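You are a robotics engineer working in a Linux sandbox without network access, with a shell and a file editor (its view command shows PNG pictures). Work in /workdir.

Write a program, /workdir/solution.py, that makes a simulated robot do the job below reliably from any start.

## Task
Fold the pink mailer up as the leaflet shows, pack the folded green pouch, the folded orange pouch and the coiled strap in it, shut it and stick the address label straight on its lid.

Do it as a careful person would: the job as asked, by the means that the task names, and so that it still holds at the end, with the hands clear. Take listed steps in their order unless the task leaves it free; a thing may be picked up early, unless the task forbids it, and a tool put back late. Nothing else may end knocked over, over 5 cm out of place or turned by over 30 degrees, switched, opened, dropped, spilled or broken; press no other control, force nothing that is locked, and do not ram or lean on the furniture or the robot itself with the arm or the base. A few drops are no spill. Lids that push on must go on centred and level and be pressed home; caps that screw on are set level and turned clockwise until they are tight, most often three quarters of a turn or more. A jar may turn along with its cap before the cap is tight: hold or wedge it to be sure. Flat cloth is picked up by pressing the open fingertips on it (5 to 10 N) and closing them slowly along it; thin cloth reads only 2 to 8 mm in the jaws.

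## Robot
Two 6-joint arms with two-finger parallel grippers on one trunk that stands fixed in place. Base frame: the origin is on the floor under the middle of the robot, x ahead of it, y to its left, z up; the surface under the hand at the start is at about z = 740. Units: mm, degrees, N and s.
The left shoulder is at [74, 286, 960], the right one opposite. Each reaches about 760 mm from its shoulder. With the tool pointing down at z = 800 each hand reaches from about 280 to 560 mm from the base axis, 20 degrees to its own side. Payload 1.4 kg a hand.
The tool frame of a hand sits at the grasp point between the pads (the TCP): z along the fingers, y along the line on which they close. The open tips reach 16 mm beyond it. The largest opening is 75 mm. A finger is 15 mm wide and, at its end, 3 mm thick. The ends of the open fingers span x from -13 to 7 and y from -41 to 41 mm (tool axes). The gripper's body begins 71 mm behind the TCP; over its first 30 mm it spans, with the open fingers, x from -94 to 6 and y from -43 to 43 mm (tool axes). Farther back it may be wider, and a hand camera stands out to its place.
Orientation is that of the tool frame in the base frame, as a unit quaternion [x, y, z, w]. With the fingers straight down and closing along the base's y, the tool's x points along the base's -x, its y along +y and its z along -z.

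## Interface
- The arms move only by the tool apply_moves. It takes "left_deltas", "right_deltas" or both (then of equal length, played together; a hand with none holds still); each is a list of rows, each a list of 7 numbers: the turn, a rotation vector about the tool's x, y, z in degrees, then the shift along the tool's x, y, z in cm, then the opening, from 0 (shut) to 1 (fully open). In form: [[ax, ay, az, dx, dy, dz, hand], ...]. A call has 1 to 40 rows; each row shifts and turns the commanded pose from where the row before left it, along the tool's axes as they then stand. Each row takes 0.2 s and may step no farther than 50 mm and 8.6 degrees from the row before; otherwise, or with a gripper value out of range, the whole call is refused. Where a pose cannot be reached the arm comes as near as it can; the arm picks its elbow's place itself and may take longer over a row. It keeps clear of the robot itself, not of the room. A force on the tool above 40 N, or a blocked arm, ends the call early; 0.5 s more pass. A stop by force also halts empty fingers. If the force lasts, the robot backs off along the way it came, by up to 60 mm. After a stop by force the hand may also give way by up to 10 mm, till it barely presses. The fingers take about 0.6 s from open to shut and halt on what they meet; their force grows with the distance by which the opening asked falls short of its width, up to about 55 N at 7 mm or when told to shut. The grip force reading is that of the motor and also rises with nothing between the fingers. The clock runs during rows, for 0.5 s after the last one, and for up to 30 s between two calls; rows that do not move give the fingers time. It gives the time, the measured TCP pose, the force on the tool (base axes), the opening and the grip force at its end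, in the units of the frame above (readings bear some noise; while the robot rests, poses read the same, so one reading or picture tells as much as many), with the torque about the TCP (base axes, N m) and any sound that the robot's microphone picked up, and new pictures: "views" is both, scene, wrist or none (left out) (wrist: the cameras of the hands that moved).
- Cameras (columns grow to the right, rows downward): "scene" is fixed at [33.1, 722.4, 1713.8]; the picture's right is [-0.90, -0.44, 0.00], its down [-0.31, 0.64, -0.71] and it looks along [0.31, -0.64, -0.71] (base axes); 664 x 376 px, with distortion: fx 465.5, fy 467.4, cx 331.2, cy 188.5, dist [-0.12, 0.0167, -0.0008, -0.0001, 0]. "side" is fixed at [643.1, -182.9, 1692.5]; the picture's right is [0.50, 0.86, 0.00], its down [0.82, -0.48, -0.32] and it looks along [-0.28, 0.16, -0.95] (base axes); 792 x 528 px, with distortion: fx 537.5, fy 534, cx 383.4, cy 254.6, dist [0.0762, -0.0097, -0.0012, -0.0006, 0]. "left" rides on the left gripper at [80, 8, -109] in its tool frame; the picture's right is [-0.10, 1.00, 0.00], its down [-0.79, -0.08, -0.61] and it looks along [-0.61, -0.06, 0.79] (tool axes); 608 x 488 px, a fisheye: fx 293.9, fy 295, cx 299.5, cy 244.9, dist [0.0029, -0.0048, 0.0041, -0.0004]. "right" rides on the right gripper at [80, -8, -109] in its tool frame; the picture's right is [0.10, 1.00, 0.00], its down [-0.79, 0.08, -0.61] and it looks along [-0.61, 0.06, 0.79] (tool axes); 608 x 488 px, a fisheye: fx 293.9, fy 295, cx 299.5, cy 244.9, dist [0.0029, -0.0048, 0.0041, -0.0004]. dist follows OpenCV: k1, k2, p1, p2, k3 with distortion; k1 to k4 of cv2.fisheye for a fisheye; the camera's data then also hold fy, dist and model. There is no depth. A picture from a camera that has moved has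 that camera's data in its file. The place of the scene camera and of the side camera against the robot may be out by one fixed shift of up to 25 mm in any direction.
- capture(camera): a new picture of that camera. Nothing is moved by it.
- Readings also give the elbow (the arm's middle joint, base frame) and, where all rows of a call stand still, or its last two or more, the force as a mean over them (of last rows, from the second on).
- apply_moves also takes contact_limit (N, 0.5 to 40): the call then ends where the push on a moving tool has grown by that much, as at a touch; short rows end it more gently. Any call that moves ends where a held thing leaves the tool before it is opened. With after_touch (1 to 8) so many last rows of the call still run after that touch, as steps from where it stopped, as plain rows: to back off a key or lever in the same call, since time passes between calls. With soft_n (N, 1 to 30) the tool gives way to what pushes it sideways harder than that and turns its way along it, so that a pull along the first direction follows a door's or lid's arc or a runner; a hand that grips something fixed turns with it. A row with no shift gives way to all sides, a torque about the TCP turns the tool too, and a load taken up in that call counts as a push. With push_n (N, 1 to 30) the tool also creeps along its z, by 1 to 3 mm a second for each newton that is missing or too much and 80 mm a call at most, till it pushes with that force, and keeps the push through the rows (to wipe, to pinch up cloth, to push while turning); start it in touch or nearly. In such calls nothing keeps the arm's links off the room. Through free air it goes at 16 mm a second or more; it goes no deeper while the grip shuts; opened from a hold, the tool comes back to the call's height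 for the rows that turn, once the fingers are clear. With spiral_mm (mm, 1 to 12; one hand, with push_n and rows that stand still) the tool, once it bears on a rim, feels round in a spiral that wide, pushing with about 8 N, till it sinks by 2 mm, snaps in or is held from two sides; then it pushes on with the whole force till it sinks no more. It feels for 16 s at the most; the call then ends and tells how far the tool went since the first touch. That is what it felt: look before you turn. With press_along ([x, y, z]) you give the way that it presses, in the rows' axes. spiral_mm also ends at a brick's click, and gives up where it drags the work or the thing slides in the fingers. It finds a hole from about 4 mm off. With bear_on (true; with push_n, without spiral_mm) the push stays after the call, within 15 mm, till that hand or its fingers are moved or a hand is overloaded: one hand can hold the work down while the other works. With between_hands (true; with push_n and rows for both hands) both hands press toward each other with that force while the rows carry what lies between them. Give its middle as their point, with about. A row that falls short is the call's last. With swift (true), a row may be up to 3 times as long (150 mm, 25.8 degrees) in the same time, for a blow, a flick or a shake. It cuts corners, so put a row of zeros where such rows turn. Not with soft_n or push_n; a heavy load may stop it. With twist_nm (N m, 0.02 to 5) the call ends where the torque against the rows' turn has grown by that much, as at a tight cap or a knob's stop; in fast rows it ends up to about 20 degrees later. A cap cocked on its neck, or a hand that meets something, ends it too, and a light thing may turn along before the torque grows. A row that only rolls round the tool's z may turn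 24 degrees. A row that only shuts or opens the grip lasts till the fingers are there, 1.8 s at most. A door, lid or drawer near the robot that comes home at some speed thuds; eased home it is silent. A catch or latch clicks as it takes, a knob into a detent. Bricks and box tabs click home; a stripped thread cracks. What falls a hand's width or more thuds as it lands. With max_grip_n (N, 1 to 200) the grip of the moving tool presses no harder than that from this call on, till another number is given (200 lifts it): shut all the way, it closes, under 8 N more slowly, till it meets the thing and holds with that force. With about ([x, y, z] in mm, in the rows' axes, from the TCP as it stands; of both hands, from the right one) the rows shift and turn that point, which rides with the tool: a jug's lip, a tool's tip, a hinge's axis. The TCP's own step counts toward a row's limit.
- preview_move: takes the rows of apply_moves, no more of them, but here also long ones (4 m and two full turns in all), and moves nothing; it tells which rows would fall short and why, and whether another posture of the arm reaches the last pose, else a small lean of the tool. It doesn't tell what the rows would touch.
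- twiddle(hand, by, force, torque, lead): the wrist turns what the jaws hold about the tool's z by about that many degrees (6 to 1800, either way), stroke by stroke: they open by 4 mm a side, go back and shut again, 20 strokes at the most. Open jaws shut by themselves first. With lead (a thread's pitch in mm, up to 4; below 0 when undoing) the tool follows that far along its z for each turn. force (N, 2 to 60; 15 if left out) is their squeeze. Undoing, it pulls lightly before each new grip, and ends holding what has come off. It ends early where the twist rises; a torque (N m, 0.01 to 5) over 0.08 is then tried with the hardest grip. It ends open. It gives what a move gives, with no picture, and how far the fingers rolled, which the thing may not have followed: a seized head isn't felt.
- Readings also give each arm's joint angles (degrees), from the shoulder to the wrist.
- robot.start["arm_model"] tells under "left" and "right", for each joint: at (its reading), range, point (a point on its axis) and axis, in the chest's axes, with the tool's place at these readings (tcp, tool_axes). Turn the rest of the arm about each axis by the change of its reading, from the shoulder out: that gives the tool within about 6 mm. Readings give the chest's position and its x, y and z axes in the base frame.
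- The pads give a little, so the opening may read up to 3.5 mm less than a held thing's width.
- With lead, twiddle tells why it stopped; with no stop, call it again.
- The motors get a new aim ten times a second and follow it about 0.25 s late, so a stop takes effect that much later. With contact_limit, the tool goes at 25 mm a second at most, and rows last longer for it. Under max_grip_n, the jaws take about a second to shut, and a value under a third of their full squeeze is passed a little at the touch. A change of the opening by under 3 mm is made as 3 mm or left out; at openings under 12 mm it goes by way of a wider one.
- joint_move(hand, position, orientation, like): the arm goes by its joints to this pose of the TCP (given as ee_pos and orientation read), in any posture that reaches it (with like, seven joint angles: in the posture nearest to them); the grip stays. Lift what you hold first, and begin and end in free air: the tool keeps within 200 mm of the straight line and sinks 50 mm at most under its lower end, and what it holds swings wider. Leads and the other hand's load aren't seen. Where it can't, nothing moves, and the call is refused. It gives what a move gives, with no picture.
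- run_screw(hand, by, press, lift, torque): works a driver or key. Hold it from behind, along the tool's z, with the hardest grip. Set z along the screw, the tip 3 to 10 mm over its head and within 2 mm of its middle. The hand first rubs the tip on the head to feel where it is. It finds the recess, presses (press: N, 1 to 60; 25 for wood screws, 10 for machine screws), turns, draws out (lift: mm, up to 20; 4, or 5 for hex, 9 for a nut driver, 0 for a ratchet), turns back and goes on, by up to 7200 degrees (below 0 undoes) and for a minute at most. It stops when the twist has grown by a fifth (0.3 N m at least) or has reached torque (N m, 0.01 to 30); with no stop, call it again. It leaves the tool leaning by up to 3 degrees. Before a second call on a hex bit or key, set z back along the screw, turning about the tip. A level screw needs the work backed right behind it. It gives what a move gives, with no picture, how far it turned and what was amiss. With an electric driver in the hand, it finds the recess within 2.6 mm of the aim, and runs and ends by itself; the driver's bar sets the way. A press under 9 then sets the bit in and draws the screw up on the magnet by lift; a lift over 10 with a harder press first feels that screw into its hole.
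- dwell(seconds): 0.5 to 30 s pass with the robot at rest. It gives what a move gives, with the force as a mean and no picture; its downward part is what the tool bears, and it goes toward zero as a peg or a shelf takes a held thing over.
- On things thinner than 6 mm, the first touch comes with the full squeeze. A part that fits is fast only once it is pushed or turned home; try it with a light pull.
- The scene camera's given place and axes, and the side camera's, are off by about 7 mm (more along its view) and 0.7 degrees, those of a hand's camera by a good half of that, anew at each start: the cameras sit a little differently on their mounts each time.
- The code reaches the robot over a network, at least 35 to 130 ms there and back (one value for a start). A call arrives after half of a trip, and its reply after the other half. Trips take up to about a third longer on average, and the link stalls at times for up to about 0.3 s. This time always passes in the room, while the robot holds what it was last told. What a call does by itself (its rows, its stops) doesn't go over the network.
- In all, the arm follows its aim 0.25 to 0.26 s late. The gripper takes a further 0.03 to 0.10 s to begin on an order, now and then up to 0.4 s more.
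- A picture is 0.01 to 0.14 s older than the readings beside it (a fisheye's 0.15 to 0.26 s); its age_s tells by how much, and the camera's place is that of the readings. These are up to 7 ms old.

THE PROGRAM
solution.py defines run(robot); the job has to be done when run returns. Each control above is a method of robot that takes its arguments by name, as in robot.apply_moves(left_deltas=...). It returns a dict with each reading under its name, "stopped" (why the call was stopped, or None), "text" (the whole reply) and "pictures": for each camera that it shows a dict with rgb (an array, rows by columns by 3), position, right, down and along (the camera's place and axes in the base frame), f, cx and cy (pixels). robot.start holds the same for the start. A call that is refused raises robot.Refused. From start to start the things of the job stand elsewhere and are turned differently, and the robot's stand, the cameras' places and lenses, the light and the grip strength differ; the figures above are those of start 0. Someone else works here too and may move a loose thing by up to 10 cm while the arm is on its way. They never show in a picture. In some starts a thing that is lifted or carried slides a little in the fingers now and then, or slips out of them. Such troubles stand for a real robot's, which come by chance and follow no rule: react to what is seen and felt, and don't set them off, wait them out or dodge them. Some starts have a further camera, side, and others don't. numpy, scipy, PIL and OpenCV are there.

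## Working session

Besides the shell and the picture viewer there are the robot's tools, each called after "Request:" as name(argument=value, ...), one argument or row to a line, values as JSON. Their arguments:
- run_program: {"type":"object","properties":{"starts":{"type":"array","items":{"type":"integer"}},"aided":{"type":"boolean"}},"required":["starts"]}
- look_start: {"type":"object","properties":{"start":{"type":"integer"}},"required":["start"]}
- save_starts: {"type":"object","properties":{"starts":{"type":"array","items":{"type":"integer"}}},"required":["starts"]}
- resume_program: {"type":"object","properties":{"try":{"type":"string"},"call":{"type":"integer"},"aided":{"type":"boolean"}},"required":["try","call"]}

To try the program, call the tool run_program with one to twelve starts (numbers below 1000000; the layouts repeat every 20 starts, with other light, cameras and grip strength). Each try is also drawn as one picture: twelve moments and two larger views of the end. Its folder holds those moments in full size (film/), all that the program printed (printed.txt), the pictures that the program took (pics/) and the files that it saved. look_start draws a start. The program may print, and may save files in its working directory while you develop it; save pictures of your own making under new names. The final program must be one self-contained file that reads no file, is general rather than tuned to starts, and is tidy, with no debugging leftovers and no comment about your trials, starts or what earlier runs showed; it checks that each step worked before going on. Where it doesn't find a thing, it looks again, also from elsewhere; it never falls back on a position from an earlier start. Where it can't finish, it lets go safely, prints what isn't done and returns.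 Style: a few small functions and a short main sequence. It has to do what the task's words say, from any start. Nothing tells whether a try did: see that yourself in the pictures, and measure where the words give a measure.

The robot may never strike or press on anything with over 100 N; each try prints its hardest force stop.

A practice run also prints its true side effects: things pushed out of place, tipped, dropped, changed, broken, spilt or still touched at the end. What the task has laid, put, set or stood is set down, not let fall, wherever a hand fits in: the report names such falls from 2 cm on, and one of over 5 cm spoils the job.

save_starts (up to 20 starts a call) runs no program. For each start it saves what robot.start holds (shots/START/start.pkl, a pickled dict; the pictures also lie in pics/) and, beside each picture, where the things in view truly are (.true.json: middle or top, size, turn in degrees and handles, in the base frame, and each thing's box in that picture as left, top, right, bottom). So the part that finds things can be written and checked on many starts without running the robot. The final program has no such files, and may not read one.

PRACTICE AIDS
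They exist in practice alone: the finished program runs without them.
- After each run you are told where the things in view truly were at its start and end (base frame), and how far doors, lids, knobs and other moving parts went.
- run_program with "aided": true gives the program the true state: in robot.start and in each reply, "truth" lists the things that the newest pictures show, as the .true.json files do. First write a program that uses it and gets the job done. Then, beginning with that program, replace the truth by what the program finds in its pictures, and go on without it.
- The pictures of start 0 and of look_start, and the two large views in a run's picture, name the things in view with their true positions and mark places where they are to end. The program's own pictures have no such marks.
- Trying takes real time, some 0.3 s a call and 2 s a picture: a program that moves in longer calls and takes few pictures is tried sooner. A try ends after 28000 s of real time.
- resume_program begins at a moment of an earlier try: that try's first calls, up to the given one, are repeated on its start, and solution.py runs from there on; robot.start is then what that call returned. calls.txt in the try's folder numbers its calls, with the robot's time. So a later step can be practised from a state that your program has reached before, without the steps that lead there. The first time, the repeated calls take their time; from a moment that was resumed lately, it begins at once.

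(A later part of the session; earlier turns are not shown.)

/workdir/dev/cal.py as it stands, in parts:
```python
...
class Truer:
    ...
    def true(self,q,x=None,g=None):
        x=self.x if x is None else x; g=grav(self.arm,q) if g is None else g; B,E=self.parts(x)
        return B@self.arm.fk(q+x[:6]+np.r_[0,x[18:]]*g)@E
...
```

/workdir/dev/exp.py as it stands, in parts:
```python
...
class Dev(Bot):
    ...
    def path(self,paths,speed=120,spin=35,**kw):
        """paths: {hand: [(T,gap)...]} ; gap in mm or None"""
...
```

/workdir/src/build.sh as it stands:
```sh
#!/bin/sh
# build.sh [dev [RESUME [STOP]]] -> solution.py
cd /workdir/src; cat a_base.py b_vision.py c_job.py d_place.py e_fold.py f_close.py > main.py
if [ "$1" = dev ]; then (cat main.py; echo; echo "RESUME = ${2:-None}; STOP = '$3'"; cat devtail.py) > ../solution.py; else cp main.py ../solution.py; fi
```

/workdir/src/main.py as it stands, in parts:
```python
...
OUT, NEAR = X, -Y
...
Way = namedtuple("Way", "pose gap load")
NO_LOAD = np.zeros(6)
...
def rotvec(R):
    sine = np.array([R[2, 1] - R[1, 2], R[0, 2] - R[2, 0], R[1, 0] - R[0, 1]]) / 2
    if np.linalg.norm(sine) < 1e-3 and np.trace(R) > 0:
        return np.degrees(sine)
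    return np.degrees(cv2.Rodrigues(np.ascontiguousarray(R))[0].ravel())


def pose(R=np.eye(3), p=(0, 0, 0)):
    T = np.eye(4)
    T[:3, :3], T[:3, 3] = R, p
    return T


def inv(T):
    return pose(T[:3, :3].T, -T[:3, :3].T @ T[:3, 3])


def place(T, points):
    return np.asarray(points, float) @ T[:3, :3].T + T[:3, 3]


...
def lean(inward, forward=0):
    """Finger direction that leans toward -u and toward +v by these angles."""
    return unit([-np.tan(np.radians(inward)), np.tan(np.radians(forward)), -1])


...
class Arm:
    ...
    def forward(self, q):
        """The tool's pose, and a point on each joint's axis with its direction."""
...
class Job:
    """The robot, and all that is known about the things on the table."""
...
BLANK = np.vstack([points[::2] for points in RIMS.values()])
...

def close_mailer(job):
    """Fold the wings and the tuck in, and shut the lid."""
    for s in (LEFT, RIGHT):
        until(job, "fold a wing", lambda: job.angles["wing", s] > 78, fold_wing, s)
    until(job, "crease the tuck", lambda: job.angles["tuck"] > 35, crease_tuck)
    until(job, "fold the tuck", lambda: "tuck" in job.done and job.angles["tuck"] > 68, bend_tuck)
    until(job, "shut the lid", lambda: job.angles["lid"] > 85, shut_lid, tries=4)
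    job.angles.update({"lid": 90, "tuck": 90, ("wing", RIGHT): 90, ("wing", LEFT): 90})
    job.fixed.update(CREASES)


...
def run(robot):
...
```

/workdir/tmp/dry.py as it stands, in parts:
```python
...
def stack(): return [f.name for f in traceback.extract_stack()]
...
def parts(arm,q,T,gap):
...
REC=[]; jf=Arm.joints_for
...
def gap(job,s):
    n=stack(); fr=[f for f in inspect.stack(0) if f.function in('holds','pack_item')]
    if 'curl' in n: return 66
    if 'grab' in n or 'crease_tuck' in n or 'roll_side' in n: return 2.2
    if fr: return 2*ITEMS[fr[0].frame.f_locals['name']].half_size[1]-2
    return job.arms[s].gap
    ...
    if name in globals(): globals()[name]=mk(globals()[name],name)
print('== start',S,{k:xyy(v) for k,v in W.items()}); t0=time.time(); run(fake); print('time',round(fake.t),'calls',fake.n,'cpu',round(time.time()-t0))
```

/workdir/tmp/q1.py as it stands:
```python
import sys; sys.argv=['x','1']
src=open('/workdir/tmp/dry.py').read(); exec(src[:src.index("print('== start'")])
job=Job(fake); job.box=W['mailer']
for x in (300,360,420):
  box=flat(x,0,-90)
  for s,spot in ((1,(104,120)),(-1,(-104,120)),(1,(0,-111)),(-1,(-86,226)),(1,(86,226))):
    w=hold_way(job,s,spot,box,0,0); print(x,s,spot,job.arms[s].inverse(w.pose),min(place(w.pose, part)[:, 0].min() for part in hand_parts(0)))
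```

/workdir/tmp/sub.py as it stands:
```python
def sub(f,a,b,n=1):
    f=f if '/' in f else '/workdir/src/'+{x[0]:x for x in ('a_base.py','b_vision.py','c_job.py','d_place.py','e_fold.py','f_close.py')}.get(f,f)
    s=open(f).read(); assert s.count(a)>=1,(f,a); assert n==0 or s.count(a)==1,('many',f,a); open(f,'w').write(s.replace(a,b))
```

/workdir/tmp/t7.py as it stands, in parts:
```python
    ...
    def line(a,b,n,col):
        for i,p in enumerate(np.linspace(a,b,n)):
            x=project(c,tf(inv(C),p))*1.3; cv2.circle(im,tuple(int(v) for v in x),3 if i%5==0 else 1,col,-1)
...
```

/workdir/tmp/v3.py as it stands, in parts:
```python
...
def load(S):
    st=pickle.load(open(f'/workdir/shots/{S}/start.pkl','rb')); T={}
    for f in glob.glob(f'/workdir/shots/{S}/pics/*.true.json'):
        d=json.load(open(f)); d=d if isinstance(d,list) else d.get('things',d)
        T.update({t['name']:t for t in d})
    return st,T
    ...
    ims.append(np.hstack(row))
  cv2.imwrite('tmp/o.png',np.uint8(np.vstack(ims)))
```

```bash
cd /workdir; python3 - <<'EOF'
import sys; sys.path.insert(0,'tmp')
from sub import sub
sub('a','''            bearing = np.degrees(np.arctan2(wrist[1], wrist[0]))
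            q = np.array([bearing, 30, 90, 50, 90, 0])
            q[5] = rotvec(self.forward(q)[0][:3, :3].T @ T[:3, :3])[2]''','''            q = np.array([self.side * np.degrees(np.arctan2(wrist[1], wrist[0])), 30, 90, 50, 90, 0])
            q[5] = self.side * rotvec(self.forward(q)[0][:3, :3].T @ T[:3, :3])[2]''')
EOF
python3 tmp/q1.py | head -5; python3 tmp/dry.py 1 v 2>&1 | tail -80
```

```text
300 1 (104, 120) (array([ 28.,  45.,  94.,  35.,  79., -49.]), np.float64(52.77718157433995)) 369.61124516751875
300 -1 (-104, 120) (array([ 28.,  45.,  94.,  35.,  79., -49.]), np.float64(52.854964690855546)) 369.61124516751875
300 1 (0, -111) (array([ 66.,  30., 122.,  17.,  85., -12.]), np.float64(53.01665412775917)) 138.61124516751875
300 -1 (-86, 226) (array([ 25.,  52.,  83.,  24.,  80., -54.]), np.float64(64.10622684878737)) 434.938414074335
300 1 (86, 226) (array([ 25.,  52.,  83.,  24.,  80., -54.]), np.float64(64.08083221364666)) 434.90497155755054
== start 1 {'green pouch': '(590,-368,-75)', 'orange pouch': '(447,-394,95)', 'strap': '(584,-140,-96)', 'label': '(617,230,-74)', 'mailer': '(390,30,-79)'}
    overview:892>travel:713 n=12 r:ik=-6,j3,11
    overview:893>wait:727 n=1 r:ik=-6,j3,0
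  66 58 choose_stations (390,30,-79)
stations (420,0,-90) (420,0,-90)
  66 58 set_aside orange pouch (390,30,-79)
  66 58 pick orange pouch False (390,30,-79)
   grip (447,-394,95) (14, 10, 0, 75)
   -> (438,-414,-167)
  82 70 set_aside strap (390,30,-79)
  82 70 pick strap False (390,30,-79)
   grip (584,-140,164) (22, 0, 0, 75)
   -> (516,-504,-174)
 101 86 slide_blank (390,30,-79)
 161 132 curl_side 1 (420,0,-90)
 184 142 curl_side -1 (420,0,-90)
 206 152 lift_back (420,0,-90)
    lift_back:1343 n=7 r:leaflet=9,2 r:table=4,body,2
 246 172 bend_back (420,0,-90)
    bend_back:1359 n=7 r:leaflet=11,2 r:ik=-2,j2,5
 283 189 lift_front (420,0,-90)
    lift_front:1403 n=4 ARMS=12,fin-1|body,2
    lift_front:1404 n=11 ARMS=5,fin-1|body,4
 323 210 bend_front (420,0,-90)
    bend_front:1427>press_over:1307 n=10 ARMS=12,fin+1|body,2
    bend_front:1427>press_over:1313 n=2 ARMS=7,fin-1|fin-1,1
    bend_front:1427>press_over:1314>wait:727 n=10 ARMS=7,fin-1|fin-1,0
    bend_front:1428 n=14 ARMS=10,fin-1|fin-1,0
 350 225 fold_ears 1 (420,0,-90)
 392 245 fold_ears -1 (420,0,-90)
    fold_ears:1481>fold_ear:1463>travel:713 n=9 l:leaflet=3,8
    fold_ears:1481>fold_ear:1464 n=4 l:leaflet=1,3 l:feeder=-1,body|feeder,2
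    fold_ears:1481>fold_ear:1465 n=19 l:feeder=5,body|feeder,0 l:leaflet=3,0
 434 265 roll_side -1 (420,0,-90)
    roll_side:1540>true_up_walls:1498 n=5 l:leaflet=3,2
    roll_side:1540>true_up_walls:1499 n=5 l:leaflet=2,0
    roll_side:1540>true_up_walls:1500 n=6 l:leaflet=3,2
    roll_side:1540>true_up_walls:1504 n=2 ARMS=10,cam|fin-1,1
    roll_side:1540>true_up_walls:1505 n=3 ARMS=6,cam|fin-1,2
    roll_side:1540>true_up_walls:1506 n=3 ARMS=9,cam|fin-1,0
    roll_side:1542>raise_side:1521 n=7 l:table=10,body,2
    roll_side:1552 n=12 ARMS=11,body|body,11
    roll_side:1554 n=4 ARMS=11,body|body,0
    roll_side:1555 n=10 ARMS=13,body|body,0
    roll_side:1561>release:1227 n=6 ARMS=13,body|body,5
 489 292 roll_side 1 (420,0,-90)
    roll_side:1542>raise_side:1521 n=7 r:table=10,body,2
    roll_side:1552 n=12 ARMS=11,body|body,11
    roll_side:1554 n=4 ARMS=11,body|body,0
    roll_side:1555 n=10 ARMS=13,body|body,0
    roll_side:1561>release:1227 n=6 ARMS=13,body|body,5
 528 311 pack_item green pouch (420,0,-90)
 528 311 pick green pouch True (420,0,-90)
   grip (590,-368,105) (22, 10, 0, 75)
 554 329 pack_item orange pouch (420,0,-90)
 554 329 pick orange pouch True (420,0,-90)
   grip (438,-414,-167) (14, 10, 0, 75)
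 577 347 pack_item strap (420,0,-90)
 577 347 pick strap True (420,0,-90)
   grip (516,-504,126) (14, 0, 0, 75)
 601 365 fold_wing -1 (420,0,-90)
 629 379 fold_wing 1 (420,0,-90)
 656 393 crease_tuck (420,0,-90)
 682 409 bend_tuck (420,0,-90)
    bend_tuck:1678 n=13 ARMS=4,body|fin-1,12
    bend_tuck:1680>wait:727 n=12 ARMS=4,body|fin-1,0
    bend_tuck:1681 n=8 ARMS=11,body|fin-1,0
 707 424 shut_lid (420,0,-90)
 733 440 push_mailer (420,0,-90)
    push_mailer:1777 n=8 ARMS=6,fin+1|fin+1,4
    push_mailer:1778 n=6 ARMS=6,fin+1|fin+1,0
    push_mailer:1780 n=4 ARMS=6,fin+1|fin+1,0
 742 447 stick_label (440,0,-90)
    stick_label:1829>take_label:1809 n=5 l:leaflet=8,4
    stick_label:1837>label_in_hand:1817>travel:713 n=5 ARMS=7,fin+1|body,0
The mailer is folded, packed, shut and labelled.
time 802 calls 482 cpu 9
```

```bash
cd /workdir; cat > tmp/q2.py <<'EOF'
import sys,io,contextlib; sys.argv=['x','1']
src=open('/workdir/tmp/dry.py').read(); exec(src[:src.index("print('== start'")])
MAP={}; m1=Job.move
def move2(job,routes,*a,**k):
    m1(job,routes,*a,**k); n=stack()
    key='back' if {'curl_side','lift_back','bend_back'}&set(n) else 'fold' if {'lift_front','bend_front','fold_ears','roll_side'}&set(n) else 'close' if 'close_mailer' in n else None
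    if not key: return
    M=MAP.setdefault(key,np.full((200,240),255,np.uint8))
    for s,way,q in REC[::1]:
        for p,V in parts(job.arms[s],q,way.pose,way.gap).items():
            V=place(inv(job.box),V); a,b=np.triu_indices(len(V),1); P=np.linspace(V[a],V[b],6).reshape(-1,3)
            for z in (25,85,200):
                Q=P[P[:,2]<z]
                if len(Q)>2:
                    m=np.full_like(M,255); cv2.fillConvexPoly(m,cv2.convexHull(np.int32(np.c_[Q[:,0]/4+120,110-Q[:,1]/4])),z); np.minimum(M,m,out=M)
Job.move=move2
with contextlib.redirect_stdout(io.StringIO()): run(fake)
ims=[]
for k,M in MAP.items():
    im=cv2.cvtColor(cv2.resize(M,None,fx=2,fy=2,interpolation=0),cv2.COLOR_GRAY2BGR)
    for u in range(-400,401,100): cv2.line(im,(u//2+240,0),(u//2+240,400),(255,150,0)); cv2.putText(im,str(u),(u//2+240,395),0,.35,(255,0,0))
    for v in range(-300,401,100): cv2.line(im,(0,220-v//2),(480,220-v//2),(255,150,0)); cv2.putText(im,str(v),(0,220-v//2),0,.35,(255,0,0))
    for p in BLANK: cv2.circle(im,(int(p[0]/2+240),int(220-p[1]/2)),1,(255,0,255))
    cv2.putText(im,k,(200,15),0,.6,(0,0,255)); ims.append(im)
cv2.imwrite('tmp/o.png',np.hstack(ims))
EOF
python3 tmp/q2.py; cat > tmp/q3.py <<'EOF'
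import sys,io,contextlib,subprocess
sys.path.insert(0,'/workdir/tmp'); from mont import mont
import json,glob
for S in range(20):
    TR={}
    for f in glob.glob(f'/workdir/shots/{S}/pics/*.true.json'): TR.update({t['name']:t for t in json.load(open(f))['things']})
    print(S,*[f"{n.split()[-2 if 'pouch' in n else -1]}({TR[n]['centre'][0]:.0f},{TR[n]['centre'][1]:.0f},{TR[n]['yaw']:.0f})" for n in ('pink mailer','address label','folded green pouch','folded orange pouch','coiled strap') if n in TR])
EOF
python3 tmp/q3.py
```

```text
0 mailer(322,18,-101) label(503,215,-86) green(537,-334,-61) orange(294,-346,-180) strap(521,-231,83)
1 mailer(390,30,-79) label(617,230,-74) green(590,-368,-75) orange(447,-394,95) strap(584,-140,-96)
2 mailer(386,62,-87) label(563,319,-85) green(393,-261,-82) orange(282,-381,-125) strap(514,-123,172)
3 mailer(331,190,-98) label(636,461,-56) green(597,-19,33) orange(414,-257,73) strap(288,-168,-82)
4 mailer(447,64,-76) label(580,397,-115) green(686,-60,18) orange(635,-327,23) strap(368,-267,-122)
5 mailer(429,-98,22) label(398,289,-101) green(445,-383,-138) orange(319,-340,15) strap(621,-200,158)
6 mailer(347,92,-85) label(532,389,-86) green(486,-96,-116) orange(464,-235,79) strap(638,-176,63)
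7 mailer(373,73,-71) label(565,396,-108) green(603,-192,157) orange(429,-267,166) strap(681,-70,79)
8 mailer(270,82,-106) label(428,273,-83) green(364,-282,103) orange(226,-296,157) strap(231,-198,-46)
9 mailer(310,214,-94) label(409,485,-86) green(414,-67,-103) orange(514,-87,99) strap(216,-46,-65)
10 mailer(313,71,-98) label(445,348,-122) green(635,-221,103) orange(494,-282,-168) strap(522,-165,-100)
11 mailer(441,37,-71) label(625,338,-78) green(677,-193,-27) orange(480,-387,-152) strap(487,-268,-118)
12 mailer(342,41,-82) label(516,321,-85) green(376,-414,169) orange(498,-323,3) strap(363,-241,-155)
13 mailer(328,44,-49) label(467,376,-89) green(425,-292,-15) orange(245,-319,27) strap(283,-223,-165)
14 mailer(431,176,-72) label(676,428,-87) green(508,-114,164) orange(662,-55,115) strap(311,-196,137)
15 mailer(380,85,-78) label(617,423,-97) green(600,-187,40) orange(467,-198,-178) strap(599,-76,105)
16 mailer(354,82,-103) label(471,352,-121) green(510,-167,-38) orange(474,-340,120) strap(265,-231,19)
17 mailer(432,53,-83) label(642,353,-117) green(533,-237,-147) orange(525,-388,-115) strap(322,-145,-45)
18 mailer(214,204,-100) label(400,443,-69) green(400,-127,40) orange(253,-200,75) strap(281,-27,30)
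19 mailer(395,160,-99) label(516,347,-54) green(588,-133,-104) orange(592,-265,10) strap(493,-86,62)
```

View /workdir/tmp/o.png

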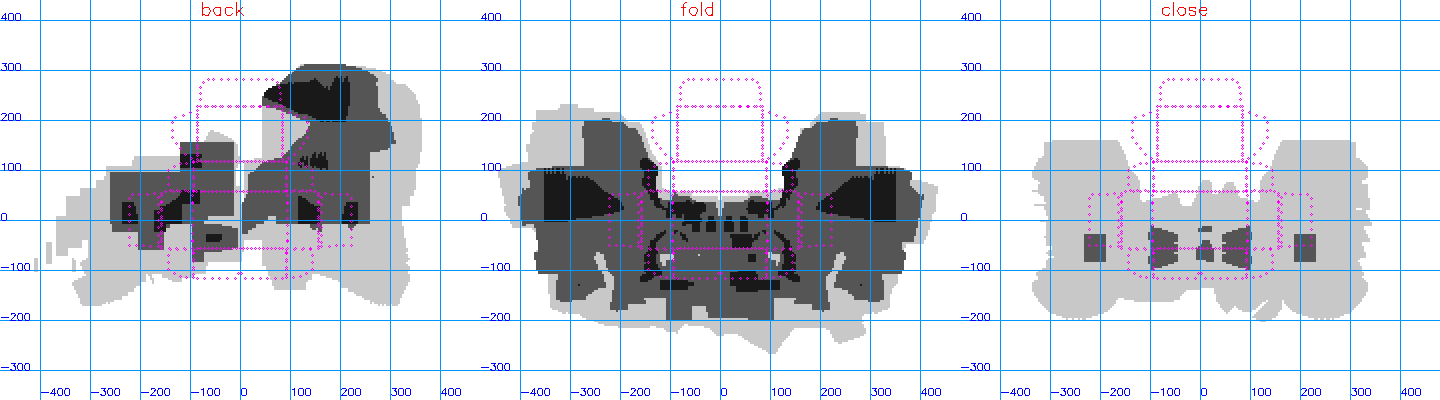

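```bash
cd /workdir; python3 - <<'EOF'
import sys; sys.path.insert(0,'tmp')
from sub import sub
sub('c','''(u, 0, 230), lean(0, 8), (0.85, -0.5, 0), gap=75''','''(u, 0, 230), lean(np.interp(u, (20, 220), (16, 0)), 12), (0.85, -0.5, 0), gap=75''')
sub('f',"(70, v, z), lean(20, 18), OUT","(78, v, z), lean(24, 18), OUT")
sub('e',"Way(swing @ way.pose @ pose(p=(0, 0, 0)), 75, NO_LOAD)","Way(swing @ way.pose, 75, NO_LOAD)")
sub('e',"if 0 <= job.clicks - clicks < 2 and job.gap(s):","if job.clicks - clicks < 2:")
EOF
for s in 1 5 18 9; do python3 tmp/dry.py $s 2>&1 | sed '/^stations/q' ; done; sh src/build.sh dev None make_room
```

```text
== start 1 {'green pouch': '(590,-368,-75)', 'orange pouch': '(447,-394,95)', 'strap': '(584,-140,-96)', 'label': '(617,230,-74)', 'mailer': '(390,30,-79)'}
stations (420,0,-90) (420,0,-90)
== start 5 {'green pouch': '(445,-383,-138)', 'orange pouch': '(319,-340,15)', 'strap': '(621,-200,158)', 'label': '(398,289,-101)', 'mailer': '(429,-98,22)'}
stations (399,-140,-90) (400,-140,-90)
== start 18 {'green pouch': '(400,-127,40)', 'orange pouch': '(253,-200,75)', 'strap': '(281,-27,30)', 'label': '(400,443,-69)', 'mailer': '(214,204,-100)'}
stations (360,-20,-90) (420,-20,-90)
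== start 9 {'green pouch': '(414,-67,-103)', 'orange pouch': '(514,-87,99)', 'strap': '(216,-46,-65)', 'label': '(409,485,-86)', 'mailer': '(310,214,-94)'}
stations (380,0,-90) (420,0,-90)
```

Request:
run_program(
  starts=[0,1,2,3,4,5,6,7,8,9],
  aided=true,
)

```text
start 0: the program ran to its end; ended at 81 s after 70 calls; force stops 0; side effects: none; picture: runs/069_start0/film.png
truly, at the start (base frame, mm): pink mailer middle [322.0, 18.0, 741.0], turned -101.0 degrees; folded green pouch middle [537.0, -334.0, 749.0], turned -61.0 degrees; pink mailer inside top [326.0, 17.0, 743.0], turned -101.0 degrees; folded orange pouch middle [294.0, -346.0, 749.0], turned -180.0 degrees; coiled strap middle [521.0, -231.0, 749.0], turned 83.0 degrees; address label middle [503.0, 215.0, 815.0], turned -86.0 degrees; pink mailer front wall middle [237.0, 35.0, 741.0], turned to 0.0 degrees (shut 90.0, open 0.0); pink mailer right inner wall middle [284.0, -172.0, 741.0], turned to 0.0 degrees (shut 90.0, open 0.0); pink mailer right wall top middle [291.0, -139.0, 741.0], turned to 0.0 degrees (shut 90.0, open 0.0); pink mailer left front ear middle [260.0, 150.0, 741.0], turned to -0.0 degrees (shut 90.0, open 0.0); pink mailer left outer wall middle [346.0, 142.0, 741.0], turned to -0.0 degrees (shut 90.0, open 0.0); pink mailer right outer wall middle [297.0, -106.0, 741.0], turned to -0.0 degrees (shut 90.0, open 0.0); pink mailer right back ear middle [383.0, -114.0, 741.0], turned to 0.0 degrees (shut 90.0, open 0.0); pink mailer right front ear middle [215.0, -81.0, 741.0], turned to -0.0 degrees (shut 90.0, open 0.0); pink mailer back wall middle [407.0, 1.0, 741.0], turned to -0.0 degrees (shut 90.0, open 0.0); pink mailer left wall top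 middle [353.0, 175.0, 741.0], turned to 0.0 degrees (shut 90.0, open 0.0)
truly, at the end (base frame, mm): pink mailer middle [322.0, 18.0, 741.0], turned -101.0 degrees; folded green pouch middle [537.0, -334.0, 749.0], turned -61.0 degrees; pink mailer inside top [326.0, 17.0, 743.0], turned -101.0 degrees; folded orange pouch middle [294.0, -346.0, 749.0], turned -180.0 degrees; coiled strap middle [521.0, -231.0, 749.0], turned 83.0 degrees; address label middle [503.0, 215.0, 815.0], turned -86.0 degrees; pink mailer left inner wall middle [359.0, 208.0, 741.0], turned to 0.0 degrees (shut 90.0, open 0.0); pink mailer right inner wall middle [284.0, -172.0, 741.0], turned to 0.0 degrees (shut 90.0, open 0.0); pink mailer left wall top middle [353.0, 175.0, 741.0], turned to 0.0 degrees (shut 90.0, open 0.0); pink mailer right wall top middle [291.0, -139.0, 741.0], turned to 0.0 degrees (shut 90.0, open 0.0); pink mailer left outer wall middle [346.0, 142.0, 741.0], turned to -0.0 degrees (shut 90.0, open 0.0); pink mailer right outer wall middle [297.0, -106.0, 741.0], turned to -0.0 degrees (shut 90.0, open 0.0); pink mailer left front ear middle [260.0, 150.0, 741.0], turned to -0.0 degrees (shut 90.0, open 0.0); pink mailer right back ear middle [383.0, -114.0, 741.0], turned to 0.0 degrees (shut 90.0, open 0.0); pink mailer right front ear middle [215.0, -81.0, 741.0], turned to -0.0 degrees (shut 90.0, open 0.0); pink mailer left back ear middle [429.0, 116.0, 741.0], turned to 0.0 degrees (shut 90.0, open 0.0)
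truly, parts that move: pink mailer front wall turns from 90 (shut) to 0 (open) degrees: 0 at the start, 0 to 0 on the way, 0 at the end; pink mailer right inner wall turns from 90 (shut) to 0 (open) degrees: 0 at the start, 0 to 0 on the way, 0 at the end; pink mailer right wall top turns from 90 (shut) to 0 (open) degrees: 0 at the start, 0 to 0 on the way, 0 at the end; pink mailer left front ear turns from 90 (shut) to 0 (open) degrees: -0 at the start, -0 to -0 on the way, -0 at the end; pink mailer left outer wall turns from 90 (shut) to 0 (open) degrees: -0 at the start, -0 to -0 on the way, -0 at the end; pink mailer right outer wall turns from 90 (shut) to 0 (open) degrees: -0 at the start, -0 to -0 on the way, -0 at the end; pink mailer right back ear turns from 90 (shut) to 0 (open) degrees: 0 at the start, 0 to 0 on the way, 0 at the end; pink mailer right front ear turns from 90 (shut) to 0 (open) degrees: -0 at the start, -0 to -0 on the way, -0 at the end
Stopped: dev stop. Not done: make room, fold walls, fold sides, pack, close mailer, label mailer.

start 1: the program ran to its end; ended at 81 s after 70 calls; force stops 0; side effects: none; picture: runs/069_start1/film.png
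truly, at the start (base frame, mm): pink mailer middle [390.0, 30.0, 741.0], turned -79.0 degrees; folded green pouch middle [590.0, -368.0, 749.0], turned -75.0 degrees; pink mailer inside top [394.0, 31.0, 743.0], turned -79.0 degrees; folded orange pouch middle [447.0, -394.0, 749.0], turned 95.0 degrees; coiled strap middle [584.0, -140.0, 749.0], turned -96.0 degrees; address label middle [617.0, 230.0, 815.0], turned -74.0 degrees; pink mailer left inner wall middle [353.0, 220.0, 741.0], turned to 0.0 degrees (shut 90.0, open 0.0); pink mailer left wall top middle [359.0, 188.0, 741.0], turned to 0.0 degrees (shut 90.0, open 0.0); pink mailer left outer wall middle [366.0, 154.0, 741.0], turned to -0.0 degrees (shut 90.0, open 0.0); pink mailer left front ear middle [283.0, 129.0, 741.0], turned to -0.0 degrees (shut 90.0, open 0.0); pink mailer left back ear middle [452.0, 162.0, 741.0], turned to 0.0 degrees (shut 90.0, open 0.0); pink mailer left lid wing middle [539.0, 168.0, 741.0], turned to 0.0 degrees (shut 90.0, open 0.0)
truly, at the end (base frame, mm): pink mailer middle [390.0, 30.0, 741.0], turned -79.0 degrees; folded green pouch middle [590.0, -368.0, 749.0], turned -75.0 degrees; pink mailer inside top [394.0, 31.0, 743.0], turned -79.0 degrees; folded orange pouch middle [447.0, -394.0, 749.0], turned 95.0 degrees; coiled strap middle [584.0, -140.0, 749.0], turned -96.0 degrees; address label middle [617.0, 230.0, 815.0], turned -74.0 degrees; pink mailer left inner wall middle [353.0, 220.0, 741.0], turned to 0.0 degrees (shut 90.0, open 0.0); pink mailer left wall top middle [359.0, 188.0, 741.0], turned to 0.0 degrees (shut 90.0, open 0.0); pink mailer right front ear middle [328.0, -101.0, 741.0], turned to -0.0 degrees (shut 90.0, open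 0.0); pink mailer left outer wall middle [366.0, 154.0, 741.0], turned to -0.0 degrees (shut 90.0, open 0.0); pink mailer left front ear middle [283.0, 129.0, 741.0], turned to -0.0 degrees (shut 90.0, open 0.0); pink mailer right wall top middle [420.0, -127.0, 741.0], turned to 0.0 degrees (shut 90.0, open 0.0); pink mailer right inner wall middle [426.0, -160.0, 741.0], turned to 0.0 degrees (shut 90.0, open 0.0); pink mailer right outer wall middle [414.0, -94.0, 741.0], turned to -0.0 degrees (shut 90.0, open 0.0); pink mailer left back ear middle [452.0, 162.0, 741.0], turned to 0.0 degrees (shut 90.0, open 0.0); pink mailer front wall middle [305.0, 14.0, 741.0], turned to 0.0 degrees (shut 90.0, open 0.0)
truly, parts that move: pink mailer left inner wall turns from 90 (shut) to 0 (open) degrees: 0 at the start, 0 to 0 on the way, 0 at the end; pink mailer left wall top turns from 90 (shut) to 0 (open) degrees: 0 at the start, 0 to 0 on the way, 0 at the end; pink mailer left outer wall turns from 90 (shut) to 0 (open) degrees: -0 at the start, -0 to -0 on the way, -0 at the end; pink mailer left front ear turns from 90 (shut) to 0 (open) degrees: -0 at the start, -0 to -0 on the way, -0 at the end; pink mailer left back ear turns from 90 (shut) to 0 (open) degrees: 0 at the start, 0 to 0 on the way, 0 at the end; pink mailer left lid wing turns from 90 (shut) to 0 (open) degrees: 0 at the start, 0 to 0 on the way, 0 at the end; pink mailer right inner wall turns from 90 (shut) to 0 (open) degrees: 0 at the start, 0 to 0 on the way, 0 at the end; pink mailer right wall top turns from 90 (shut) to 0 (open) degrees: 0 at the start, 0 to 0 on the way, 0 at the end
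Stopped: dev stop. Not done: make room, fold walls, fold sides, pack, close mailer, label mailer.

start 2: the program ran to its end; ended at 85 s after 70 calls; force stops 0; side effects: none; picture: runs/069_start2/film.png
truly, at the start (base frame, mm): pink mailer middle [386.0, 62.0, 741.0], turned -87.0 degrees; folded green pouch middle [393.0, -261.0, 749.0], turned -82.0 degrees; pink mailer inside top [390.0, 62.0, 743.0], turned -87.0 degrees; folded orange pouch middle [282.0, -381.0, 749.0], turned -125.0 degrees; coiled strap middle [514.0, -123.0, 749.0], turned 172.0 degrees; address label middle [563.0, 319.0, 815.0], turned -85.0 degrees; pink mailer front wall middle [299.0, 57.0, 741.0], turned to 0.0 degrees (shut 90.0, open 0.0); pink mailer left front ear middle [294.0, 175.0, 741.0], turned to -0.0 degrees (shut 90.0, open 0.0); pink mailer left outer wall middle [379.0, 188.0, 741.0], turned to -0.0 degrees (shut 90.0, open 0.0); pink mailer left wall top middle [377.0, 222.0, 741.0], turned to 0.0 degrees (shut 90.0, open 0.0); pink mailer right front ear middle [306.0, -60.0, 741.0], turned to -0.0 degrees (shut 90.0, open 0.0); pink mailer back wall middle [473.0, 67.0, 741.0], turned to -0.0 degrees (shut 90.0, open 0.0); pink mailer right outer wall middle [393.0, -64.0, 741.0], turned to -0.0 degrees (shut 90.0, open 0.0); pink mailer left back ear middle [465.0, 184.0, 741.0], turned to 0.0 degrees (shut 90.0, open 0.0); pink mailer left inner wall middle [375.0, 255.0, 741.0], turned to 0.0 degrees (shut 90.0, open 0.0); pink mailer right wall top middle [394.0, -98.0, 741.0], turned to 0.0 degrees (shut 90.0, open 0.0)
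truly, at the end (base frame, mm): pink mailer middle [386.0, 62.0, 741.0], turned -87.0 degrees; folded green pouch middle [393.0, -261.0, 749.0], turned -82.0 degrees; pink mailer inside top [390.0, 62.0, 743.0], turned -87.0 degrees; folded orange pouch middle [282.0, -381.0, 749.0], turned -125.0 degrees; coiled strap middle [514.0, -123.0, 749.0], turned 172.0 degrees; address label middle [563.0, 319.0, 815.0], turned -85.0 degrees; pink mailer left inner wall middle [375.0, 255.0, 741.0], turned to 0.0 degrees (shut 90.0, open 0.0); pink mailer left wall top middle [377.0, 222.0, 741.0], turned to 0.0 degrees (shut 90.0, open 0.0); pink mailer left front ear middle [294.0, 175.0, 741.0], turned to -0.0 degrees (shut 90.0, open 0.0); pink mailer right front ear middle [306.0, -60.0, 741.0], turned to -0.0 degrees (shut 90.0, open 0.0); pink mailer right inner wall middle [396.0, -131.0, 741.0], turned to 0.0 degrees (shut 90.0, open 0.0); pink mailer right wall top middle [394.0, -98.0, 741.0], turned to 0.0 degrees (shut 90.0, open 0.0); pink mailer left outer wall middle [379.0, 188.0, 741.0], turned to -0.0 degrees (shut 90.0, open 0.0); pink mailer right outer wall middle [393.0, -64.0, 741.0], turned to -0.0 degrees (shut 90.0, open 0.0); pink mailer left back ear middle [465.0, 184.0, 741.0], turned to 0.0 degrees (shut 90.0, open 0.0); pink mailer right back ear middle [478.0, -51.0, 741.0], turned to 0.0 degrees (shut 90.0, open 0.0)
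truly, parts that move: pink mailer front wall turns from 90 (shut) to 0 (open) degrees: 0 at the start, 0 to 0 on the way, 0 at the end; pink mailer left front ear turns from 90 (shut) to 0 (open) degrees: -0 at the start, -0 to -0 on the way, -0 at the end; pink mailer left outer wall turns from 90 (shut) to 0 (open) degrees: -0 at the start, -0 to -0 on the way, -0 at the end; pink mailer left wall top turns from 90 (shut) to 0 (open) degrees: 0 at the start, 0 to 0 on the way, 0 at the end; pink mailer right front ear turns from 90 (shut) to 0 (open) degrees: -0 at the start, -0 to -0 on the way, -0 at the end; pink mailer back wall turns from 90 (shut) to 0 (open) degrees: -0 at the start, -0 to -0 on the way, -0 at the end; pink mailer right outer wall turns from 90 (shut) to 0 (open) degrees: -0 at the start, -0 to -0 on the way, -0 at the end; pink mailer left back ear turns from 90 (shut) to 0 (open) degrees: 0 at the start, 0 to 0 on the way, 0 at the end
Stopped: dev stop. Not done: make room, fold walls, fold sides, pack, close mailer, label mailer.

start 3: the program ran to its end; ended at 85 s after 70 calls; force stops 0; side effects: none; picture: runs/069_start3/film.png
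truly, at the start (base frame, mm): pink mailer middle [331.0, 190.0, 741.0], turned -98.0 degrees; folded green pouch middle [597.0, -19.0, 749.0], turned 33.0 degrees; pink mailer inside top [335.0, 189.0, 743.0], turned -98.0 degrees; folded orange pouch middle [414.0, -257.0, 749.0], turned 73.0 degrees; coiled strap middle [288.0, -168.0, 749.0], turned -82.0 degrees; address label middle [636.0, 461.0, 815.0], turned -56.0 degrees; pink mailer right inner wall middle [303.0, -2.0, 741.0], turned to 0.0 degrees (shut 90.0, open 0.0); pink mailer right wall top middle [308.0, 31.0, 741.0], turned to 0.0 degrees (shut 90.0, open 0.0); pink mailer right outer wall middle [312.0, 64.0, 741.0], turned to -0.0 degrees (shut 90.0, open 0.0); pink mailer right back ear middle [399.0, 61.0, 741.0], turned to 0.0 degrees (shut 90.0, open 0.0); pink mailer front wall middle [245.0, 202.0, 741.0], turned to 0.0 degrees (shut 90.0, open 0.0); pink mailer right front ear middle [229.0, 86.0, 741.0], turned to -0.0 degrees (shut 90.0, open 0.0); pink mailer right lid wing middle [487.0, 58.0, 741.0], turned to 0.0 degrees (shut 90.0, open 0.0); pink mailer left front ear middle [264.0, 318.0, 741.0], turned to -0.0 degrees (shut 90.0, open 0.0); pink mailer back wall middle [417.0, 177.0, 741.0], turned to -0.0 degrees (shut 90.0, open 0.0); pink mailer left outer wall middle [350.0, 315.0, 741.0], turned to -0.0 degrees (shut 90.0, open 0.0)
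truly, at the end (base frame, mm): pink mailer middle [331.0, 190.0, 741.0], turned -98.0 degrees; folded green pouch middle [597.0, -19.0, 749.0], turned 33.0 degrees; pink mailer inside top [335.0, 189.0, 743.0], turned -98.0 degrees; folded orange pouch middle [414.0, -257.0, 749.0], turned 73.0 degrees; coiled strap middle [288.0, -168.0, 749.0], turned -82.0 degrees; address label middle [636.0, 461.0, 815.0], turned -56.0 degrees; pink mailer right inner wall middle [303.0, -2.0, 741.0], turned to 0.0 degrees (shut 90.0, open 0.0); pink mailer right wall top middle [308.0, 31.0, 741.0], turned to 0.0 degrees (shut 90.0, open 0.0); pink mailer left inner wall middle [360.0, 381.0, 741.0], turned to 0.0 degrees (shut 90.0, open 0.0); pink mailer left wall top middle [355.0, 348.0, 741.0], turned to 0.0 degrees (shut 90.0, open 0.0); pink mailer right outer wall middle [312.0, 64.0, 741.0], turned to -0.0 degrees (shut 90.0, open 0.0); pink mailer left outer wall middle [350.0, 315.0, 741.0], turned to -0.0 degrees (shut 90.0, open 0.0); pink mailer left front ear middle [264.0, 318.0, 741.0], turned to -0.0 degrees (shut 90.0, open 0.0); pink mailer right back ear middle [399.0, 61.0, 741.0], turned to 0.0 degrees (shut 90.0, open 0.0); pink mailer right front ear middle [229.0, 86.0, 741.0], turned to -0.0 degrees (shut 90.0, open 0.0); pink mailer left back ear middle [433.0, 293.0, 741.0], turned to 0.0 degrees (shut 90.0, open 0.0)
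truly, parts that move: pink mailer right inner wall turns from 90 (shut) to 0 (open) degrees: 0 at the start, 0 to 0 on the way, 0 at the end; pink mailer right wall top turns from 90 (shut) to 0 (open) degrees: 0 at the start, 0 to 0 on the way, 0 at the end; pink mailer right outer wall turns from 90 (shut) to 0 (open) degrees: -0 at the start, -0 to -0 on the way, -0 at the end; pink mailer right back ear turns from 90 (shut) to 0 (open) degrees: 0 at the start, 0 to 0 on the way, 0 at the end; pink mailer front wall turns from 90 (shut) to 0 (open) degrees: 0 at the start, 0 to 0 on the way, 0 at the end; pink mailer right front ear turns from 90 (shut) to 0 (open) degrees: -0 at the start, -0 to -0 on the way, -0 at the end; pink mailer right lid wing turns from 90 (shut) to 0 (open) degrees: 0 at the start, 0 to 0 on the way, 0 at the end; pink mailer left front ear turns from 90 (shut) to 0 (open) degrees: -0 at the start, -0 to -0 on the way, -0 at the end
Stopped: dev stop. Not done: make room, fold walls, fold sides, pack, close mailer, label mailer.

start 4: the program ran to its end; ended at 85 s after 70 calls; force stops 0; side effects: none; picture: runs/069_start4/film.png
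truly, at the start (base frame, mm): pink mailer middle [447.0, 64.0, 741.0], turned -76.0 degrees; folded green pouch middle [686.0, -60.0, 749.0], turned 18.0 degrees; pink mailer inside top [451.0, 65.0, 743.0], turned -76.0 degrees; folded orange pouch middle [635.0, -327.0, 749.0], turned 23.0 degrees; coiled strap middle [368.0, -267.0, 749.0], turned -122.0 degrees; address label middle [580.0, 397.0, 815.0], turned -115.0 degrees; pink mailer right front ear middle [393.0, -71.0, 741.0], turned to -0.0 degrees (shut 90.0, open 0.0); pink mailer front wall middle [363.0, 42.0, 741.0], turned to 0.0 degrees (shut 90.0, open 0.0); pink mailer left front ear middle [335.0, 156.0, 741.0], turned to -0.0 degrees (shut 90.0, open 0.0); pink mailer right outer wall middle [479.0, -59.0, 741.0], turned to -0.0 degrees (shut 90.0, open 0.0); pink mailer right wall top middle [487.0, -92.0, 741.0], turned to 0.0 degrees (shut 90.0, open 0.0); pink mailer right inner wall middle [495.0, -124.0, 741.0], turned to 0.0 degrees (shut 90.0, open 0.0); pink mailer left outer wall middle [416.0, 186.0, 741.0], turned to -0.0 degrees (shut 90.0, open 0.0); pink mailer left wall top middle [407.0, 219.0, 741.0], turned to 0.0 degrees (shut 90.0, open 0.0); pink mailer left inner wall middle [399.0, 251.0, 741.0], turned to 0.0 degrees (shut 90.0, open 0.0); pink mailer right back ear middle [559.0, -29.0, 741.0], turned to 0.0 degrees (shut 90.0, open 0.0)
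truly, at the end (base frame, mm): pink mailer middle [447.0, 64.0, 741.0], turned -76.0 degrees; folded green pouch middle [686.0, -60.0, 749.0], turned 18.0 degrees; pink mailer inside top [451.0, 65.0, 743.0], turned -76.0 degrees; folded orange pouch middle [635.0, -327.0, 749.0], turned 23.0 degrees; coiled strap middle [368.0, -267.0, 749.0], turned -122.0 degrees; address label middle [580.0, 397.0, 815.0], turned -115.0 degrees; pink mailer left inner wall middle [399.0, 251.0, 741.0], turned to 0.0 degrees (shut 90.0, open 0.0); pink mailer left wall top middle [407.0, 219.0, 741.0], turned to 0.0 degrees (shut 90.0, open 0.0); pink mailer right front ear middle [393.0, -71.0, 741.0], turned to -0.0 degrees (shut 90.0, open 0.0); pink mailer left outer wall middle [416.0, 186.0, 741.0], turned to -0.0 degrees (shut 90.0, open 0.0); pink mailer left front ear middle [335.0, 156.0, 741.0], turned to -0.0 degrees (shut 90.0, open 0.0); pink mailer right wall top middle [487.0, -92.0, 741.0], turned to 0.0 degrees (shut 90.0, open 0.0); pink mailer right inner wall middle [495.0, -124.0, 741.0], turned to 0.0 degrees (shut 90.0, open 0.0); pink mailer right outer wall middle [479.0, -59.0, 741.0], turned to -0.0 degrees (shut 90.0, open 0.0); pink mailer left back ear middle [501.0, 199.0, 741.0], turned to 0.0 degrees (shut 90.0, open 0.0); pink mailer front wall middle [363.0, 42.0, 741.0], turned to 0.0 degrees (shut 90.0, open 0.0)
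truly, parts that move: pink mailer right front ear turns from 90 (shut) to 0 (open) degrees: -0 at the start, -0 to -0 on the way, -0 at the end; pink mailer front wall turns from 90 (shut) to 0 (open) degrees: 0 at the start, 0 to 0 on the way, 0 at the end; pink mailer left front ear turns from 90 (shut) to 0 (open) degrees: -0 at the start, -0 to -0 on the way, -0 at the end; pink mailer right outer wall turns from 90 (shut) to 0 (open) degrees: -0 at the start, -0 to -0 on the way, -0 at the end; pink mailer right wall top turns from 90 (shut) to 0 (open) degrees: 0 at the start, 0 to 0 on the way, 0 at the end; pink mailer right inner wall turns from 90 (shut) to 0 (open) degrees: 0 at the start, 0 to 0 on the way, 0 at the end; pink mailer left outer wall turns from 90 (shut) to 0 (open) degrees: -0 at the start, -0 to -0 on the way, -0 at the end; pink mailer left wall top turns from 90 (shut) to 0 (open) degrees: 0 at the start, 0 to 0 on the way, 0 at the end
Stopped: dev stop. Not done: make room, fold walls, fold sides, pack, close mailer, label mailer.

start 5: the program ran to its end; ended at 85 s after 71 calls; force stops 0; side effects: none; picture: runs/069_start5/film.png
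truly, at the start (base frame, mm): pink mailer middle [429.0, -98.0, 741.0], turned 22.0 degrees; folded green pouch middle [445.0, -383.0, 749.0], turned -138.0 degrees; pink mailer inside top [428.0, -94.0, 743.0], turned 22.0 degrees; folded orange pouch middle [319.0, -340.0, 749.0], turned 15.0 degrees; coiled strap middle [621.0, -200.0, 749.0], turned 158.0 degrees; address label middle [398.0, 289.0, 815.0], turned -101.0 degrees; pink mailer left lid wing middle [266.0, 23.0, 741.0], turned to 0.0 degrees (shut 90.0, open 0.0); pink mailer left front ear middle [352.0, -221.0, 741.0], turned to -0.0 degrees (shut 90.0, open 0.0); pink mailer lid middle [365.0, 62.0, 741.0], turned to -0.0 degrees (shut 90.0, open 0.0); pink mailer left back ear middle [289.0, -62.0, 741.0], turned to 0.0 degrees (shut 90.0, open 0.0); pink mailer tuck flap middle [335.0, 138.0, 741.0], turned to -0.0 degrees (shut 90.0, open 0.0); pink mailer front wall middle [462.0, -178.0, 741.0], turned to 0.0 degrees (shut 90.0, open 0.0); pink mailer left outer wall middle [312.0, -145.0, 741.0], turned to -0.0 degrees (shut 90.0, open 0.0); pink mailer back wall middle [397.0, -17.0, 741.0], turned to -0.0 degrees (shut 90.0, open 0.0); pink mailer left wall top middle [281.0, -157.0, 741.0], turned to 0.0 degrees (shut 90.0, open 0.0); pink mailer left inner wall middle [250.0, -170.0, 741.0], turned to 0.0 degrees (shut 90.0, open 0.0)
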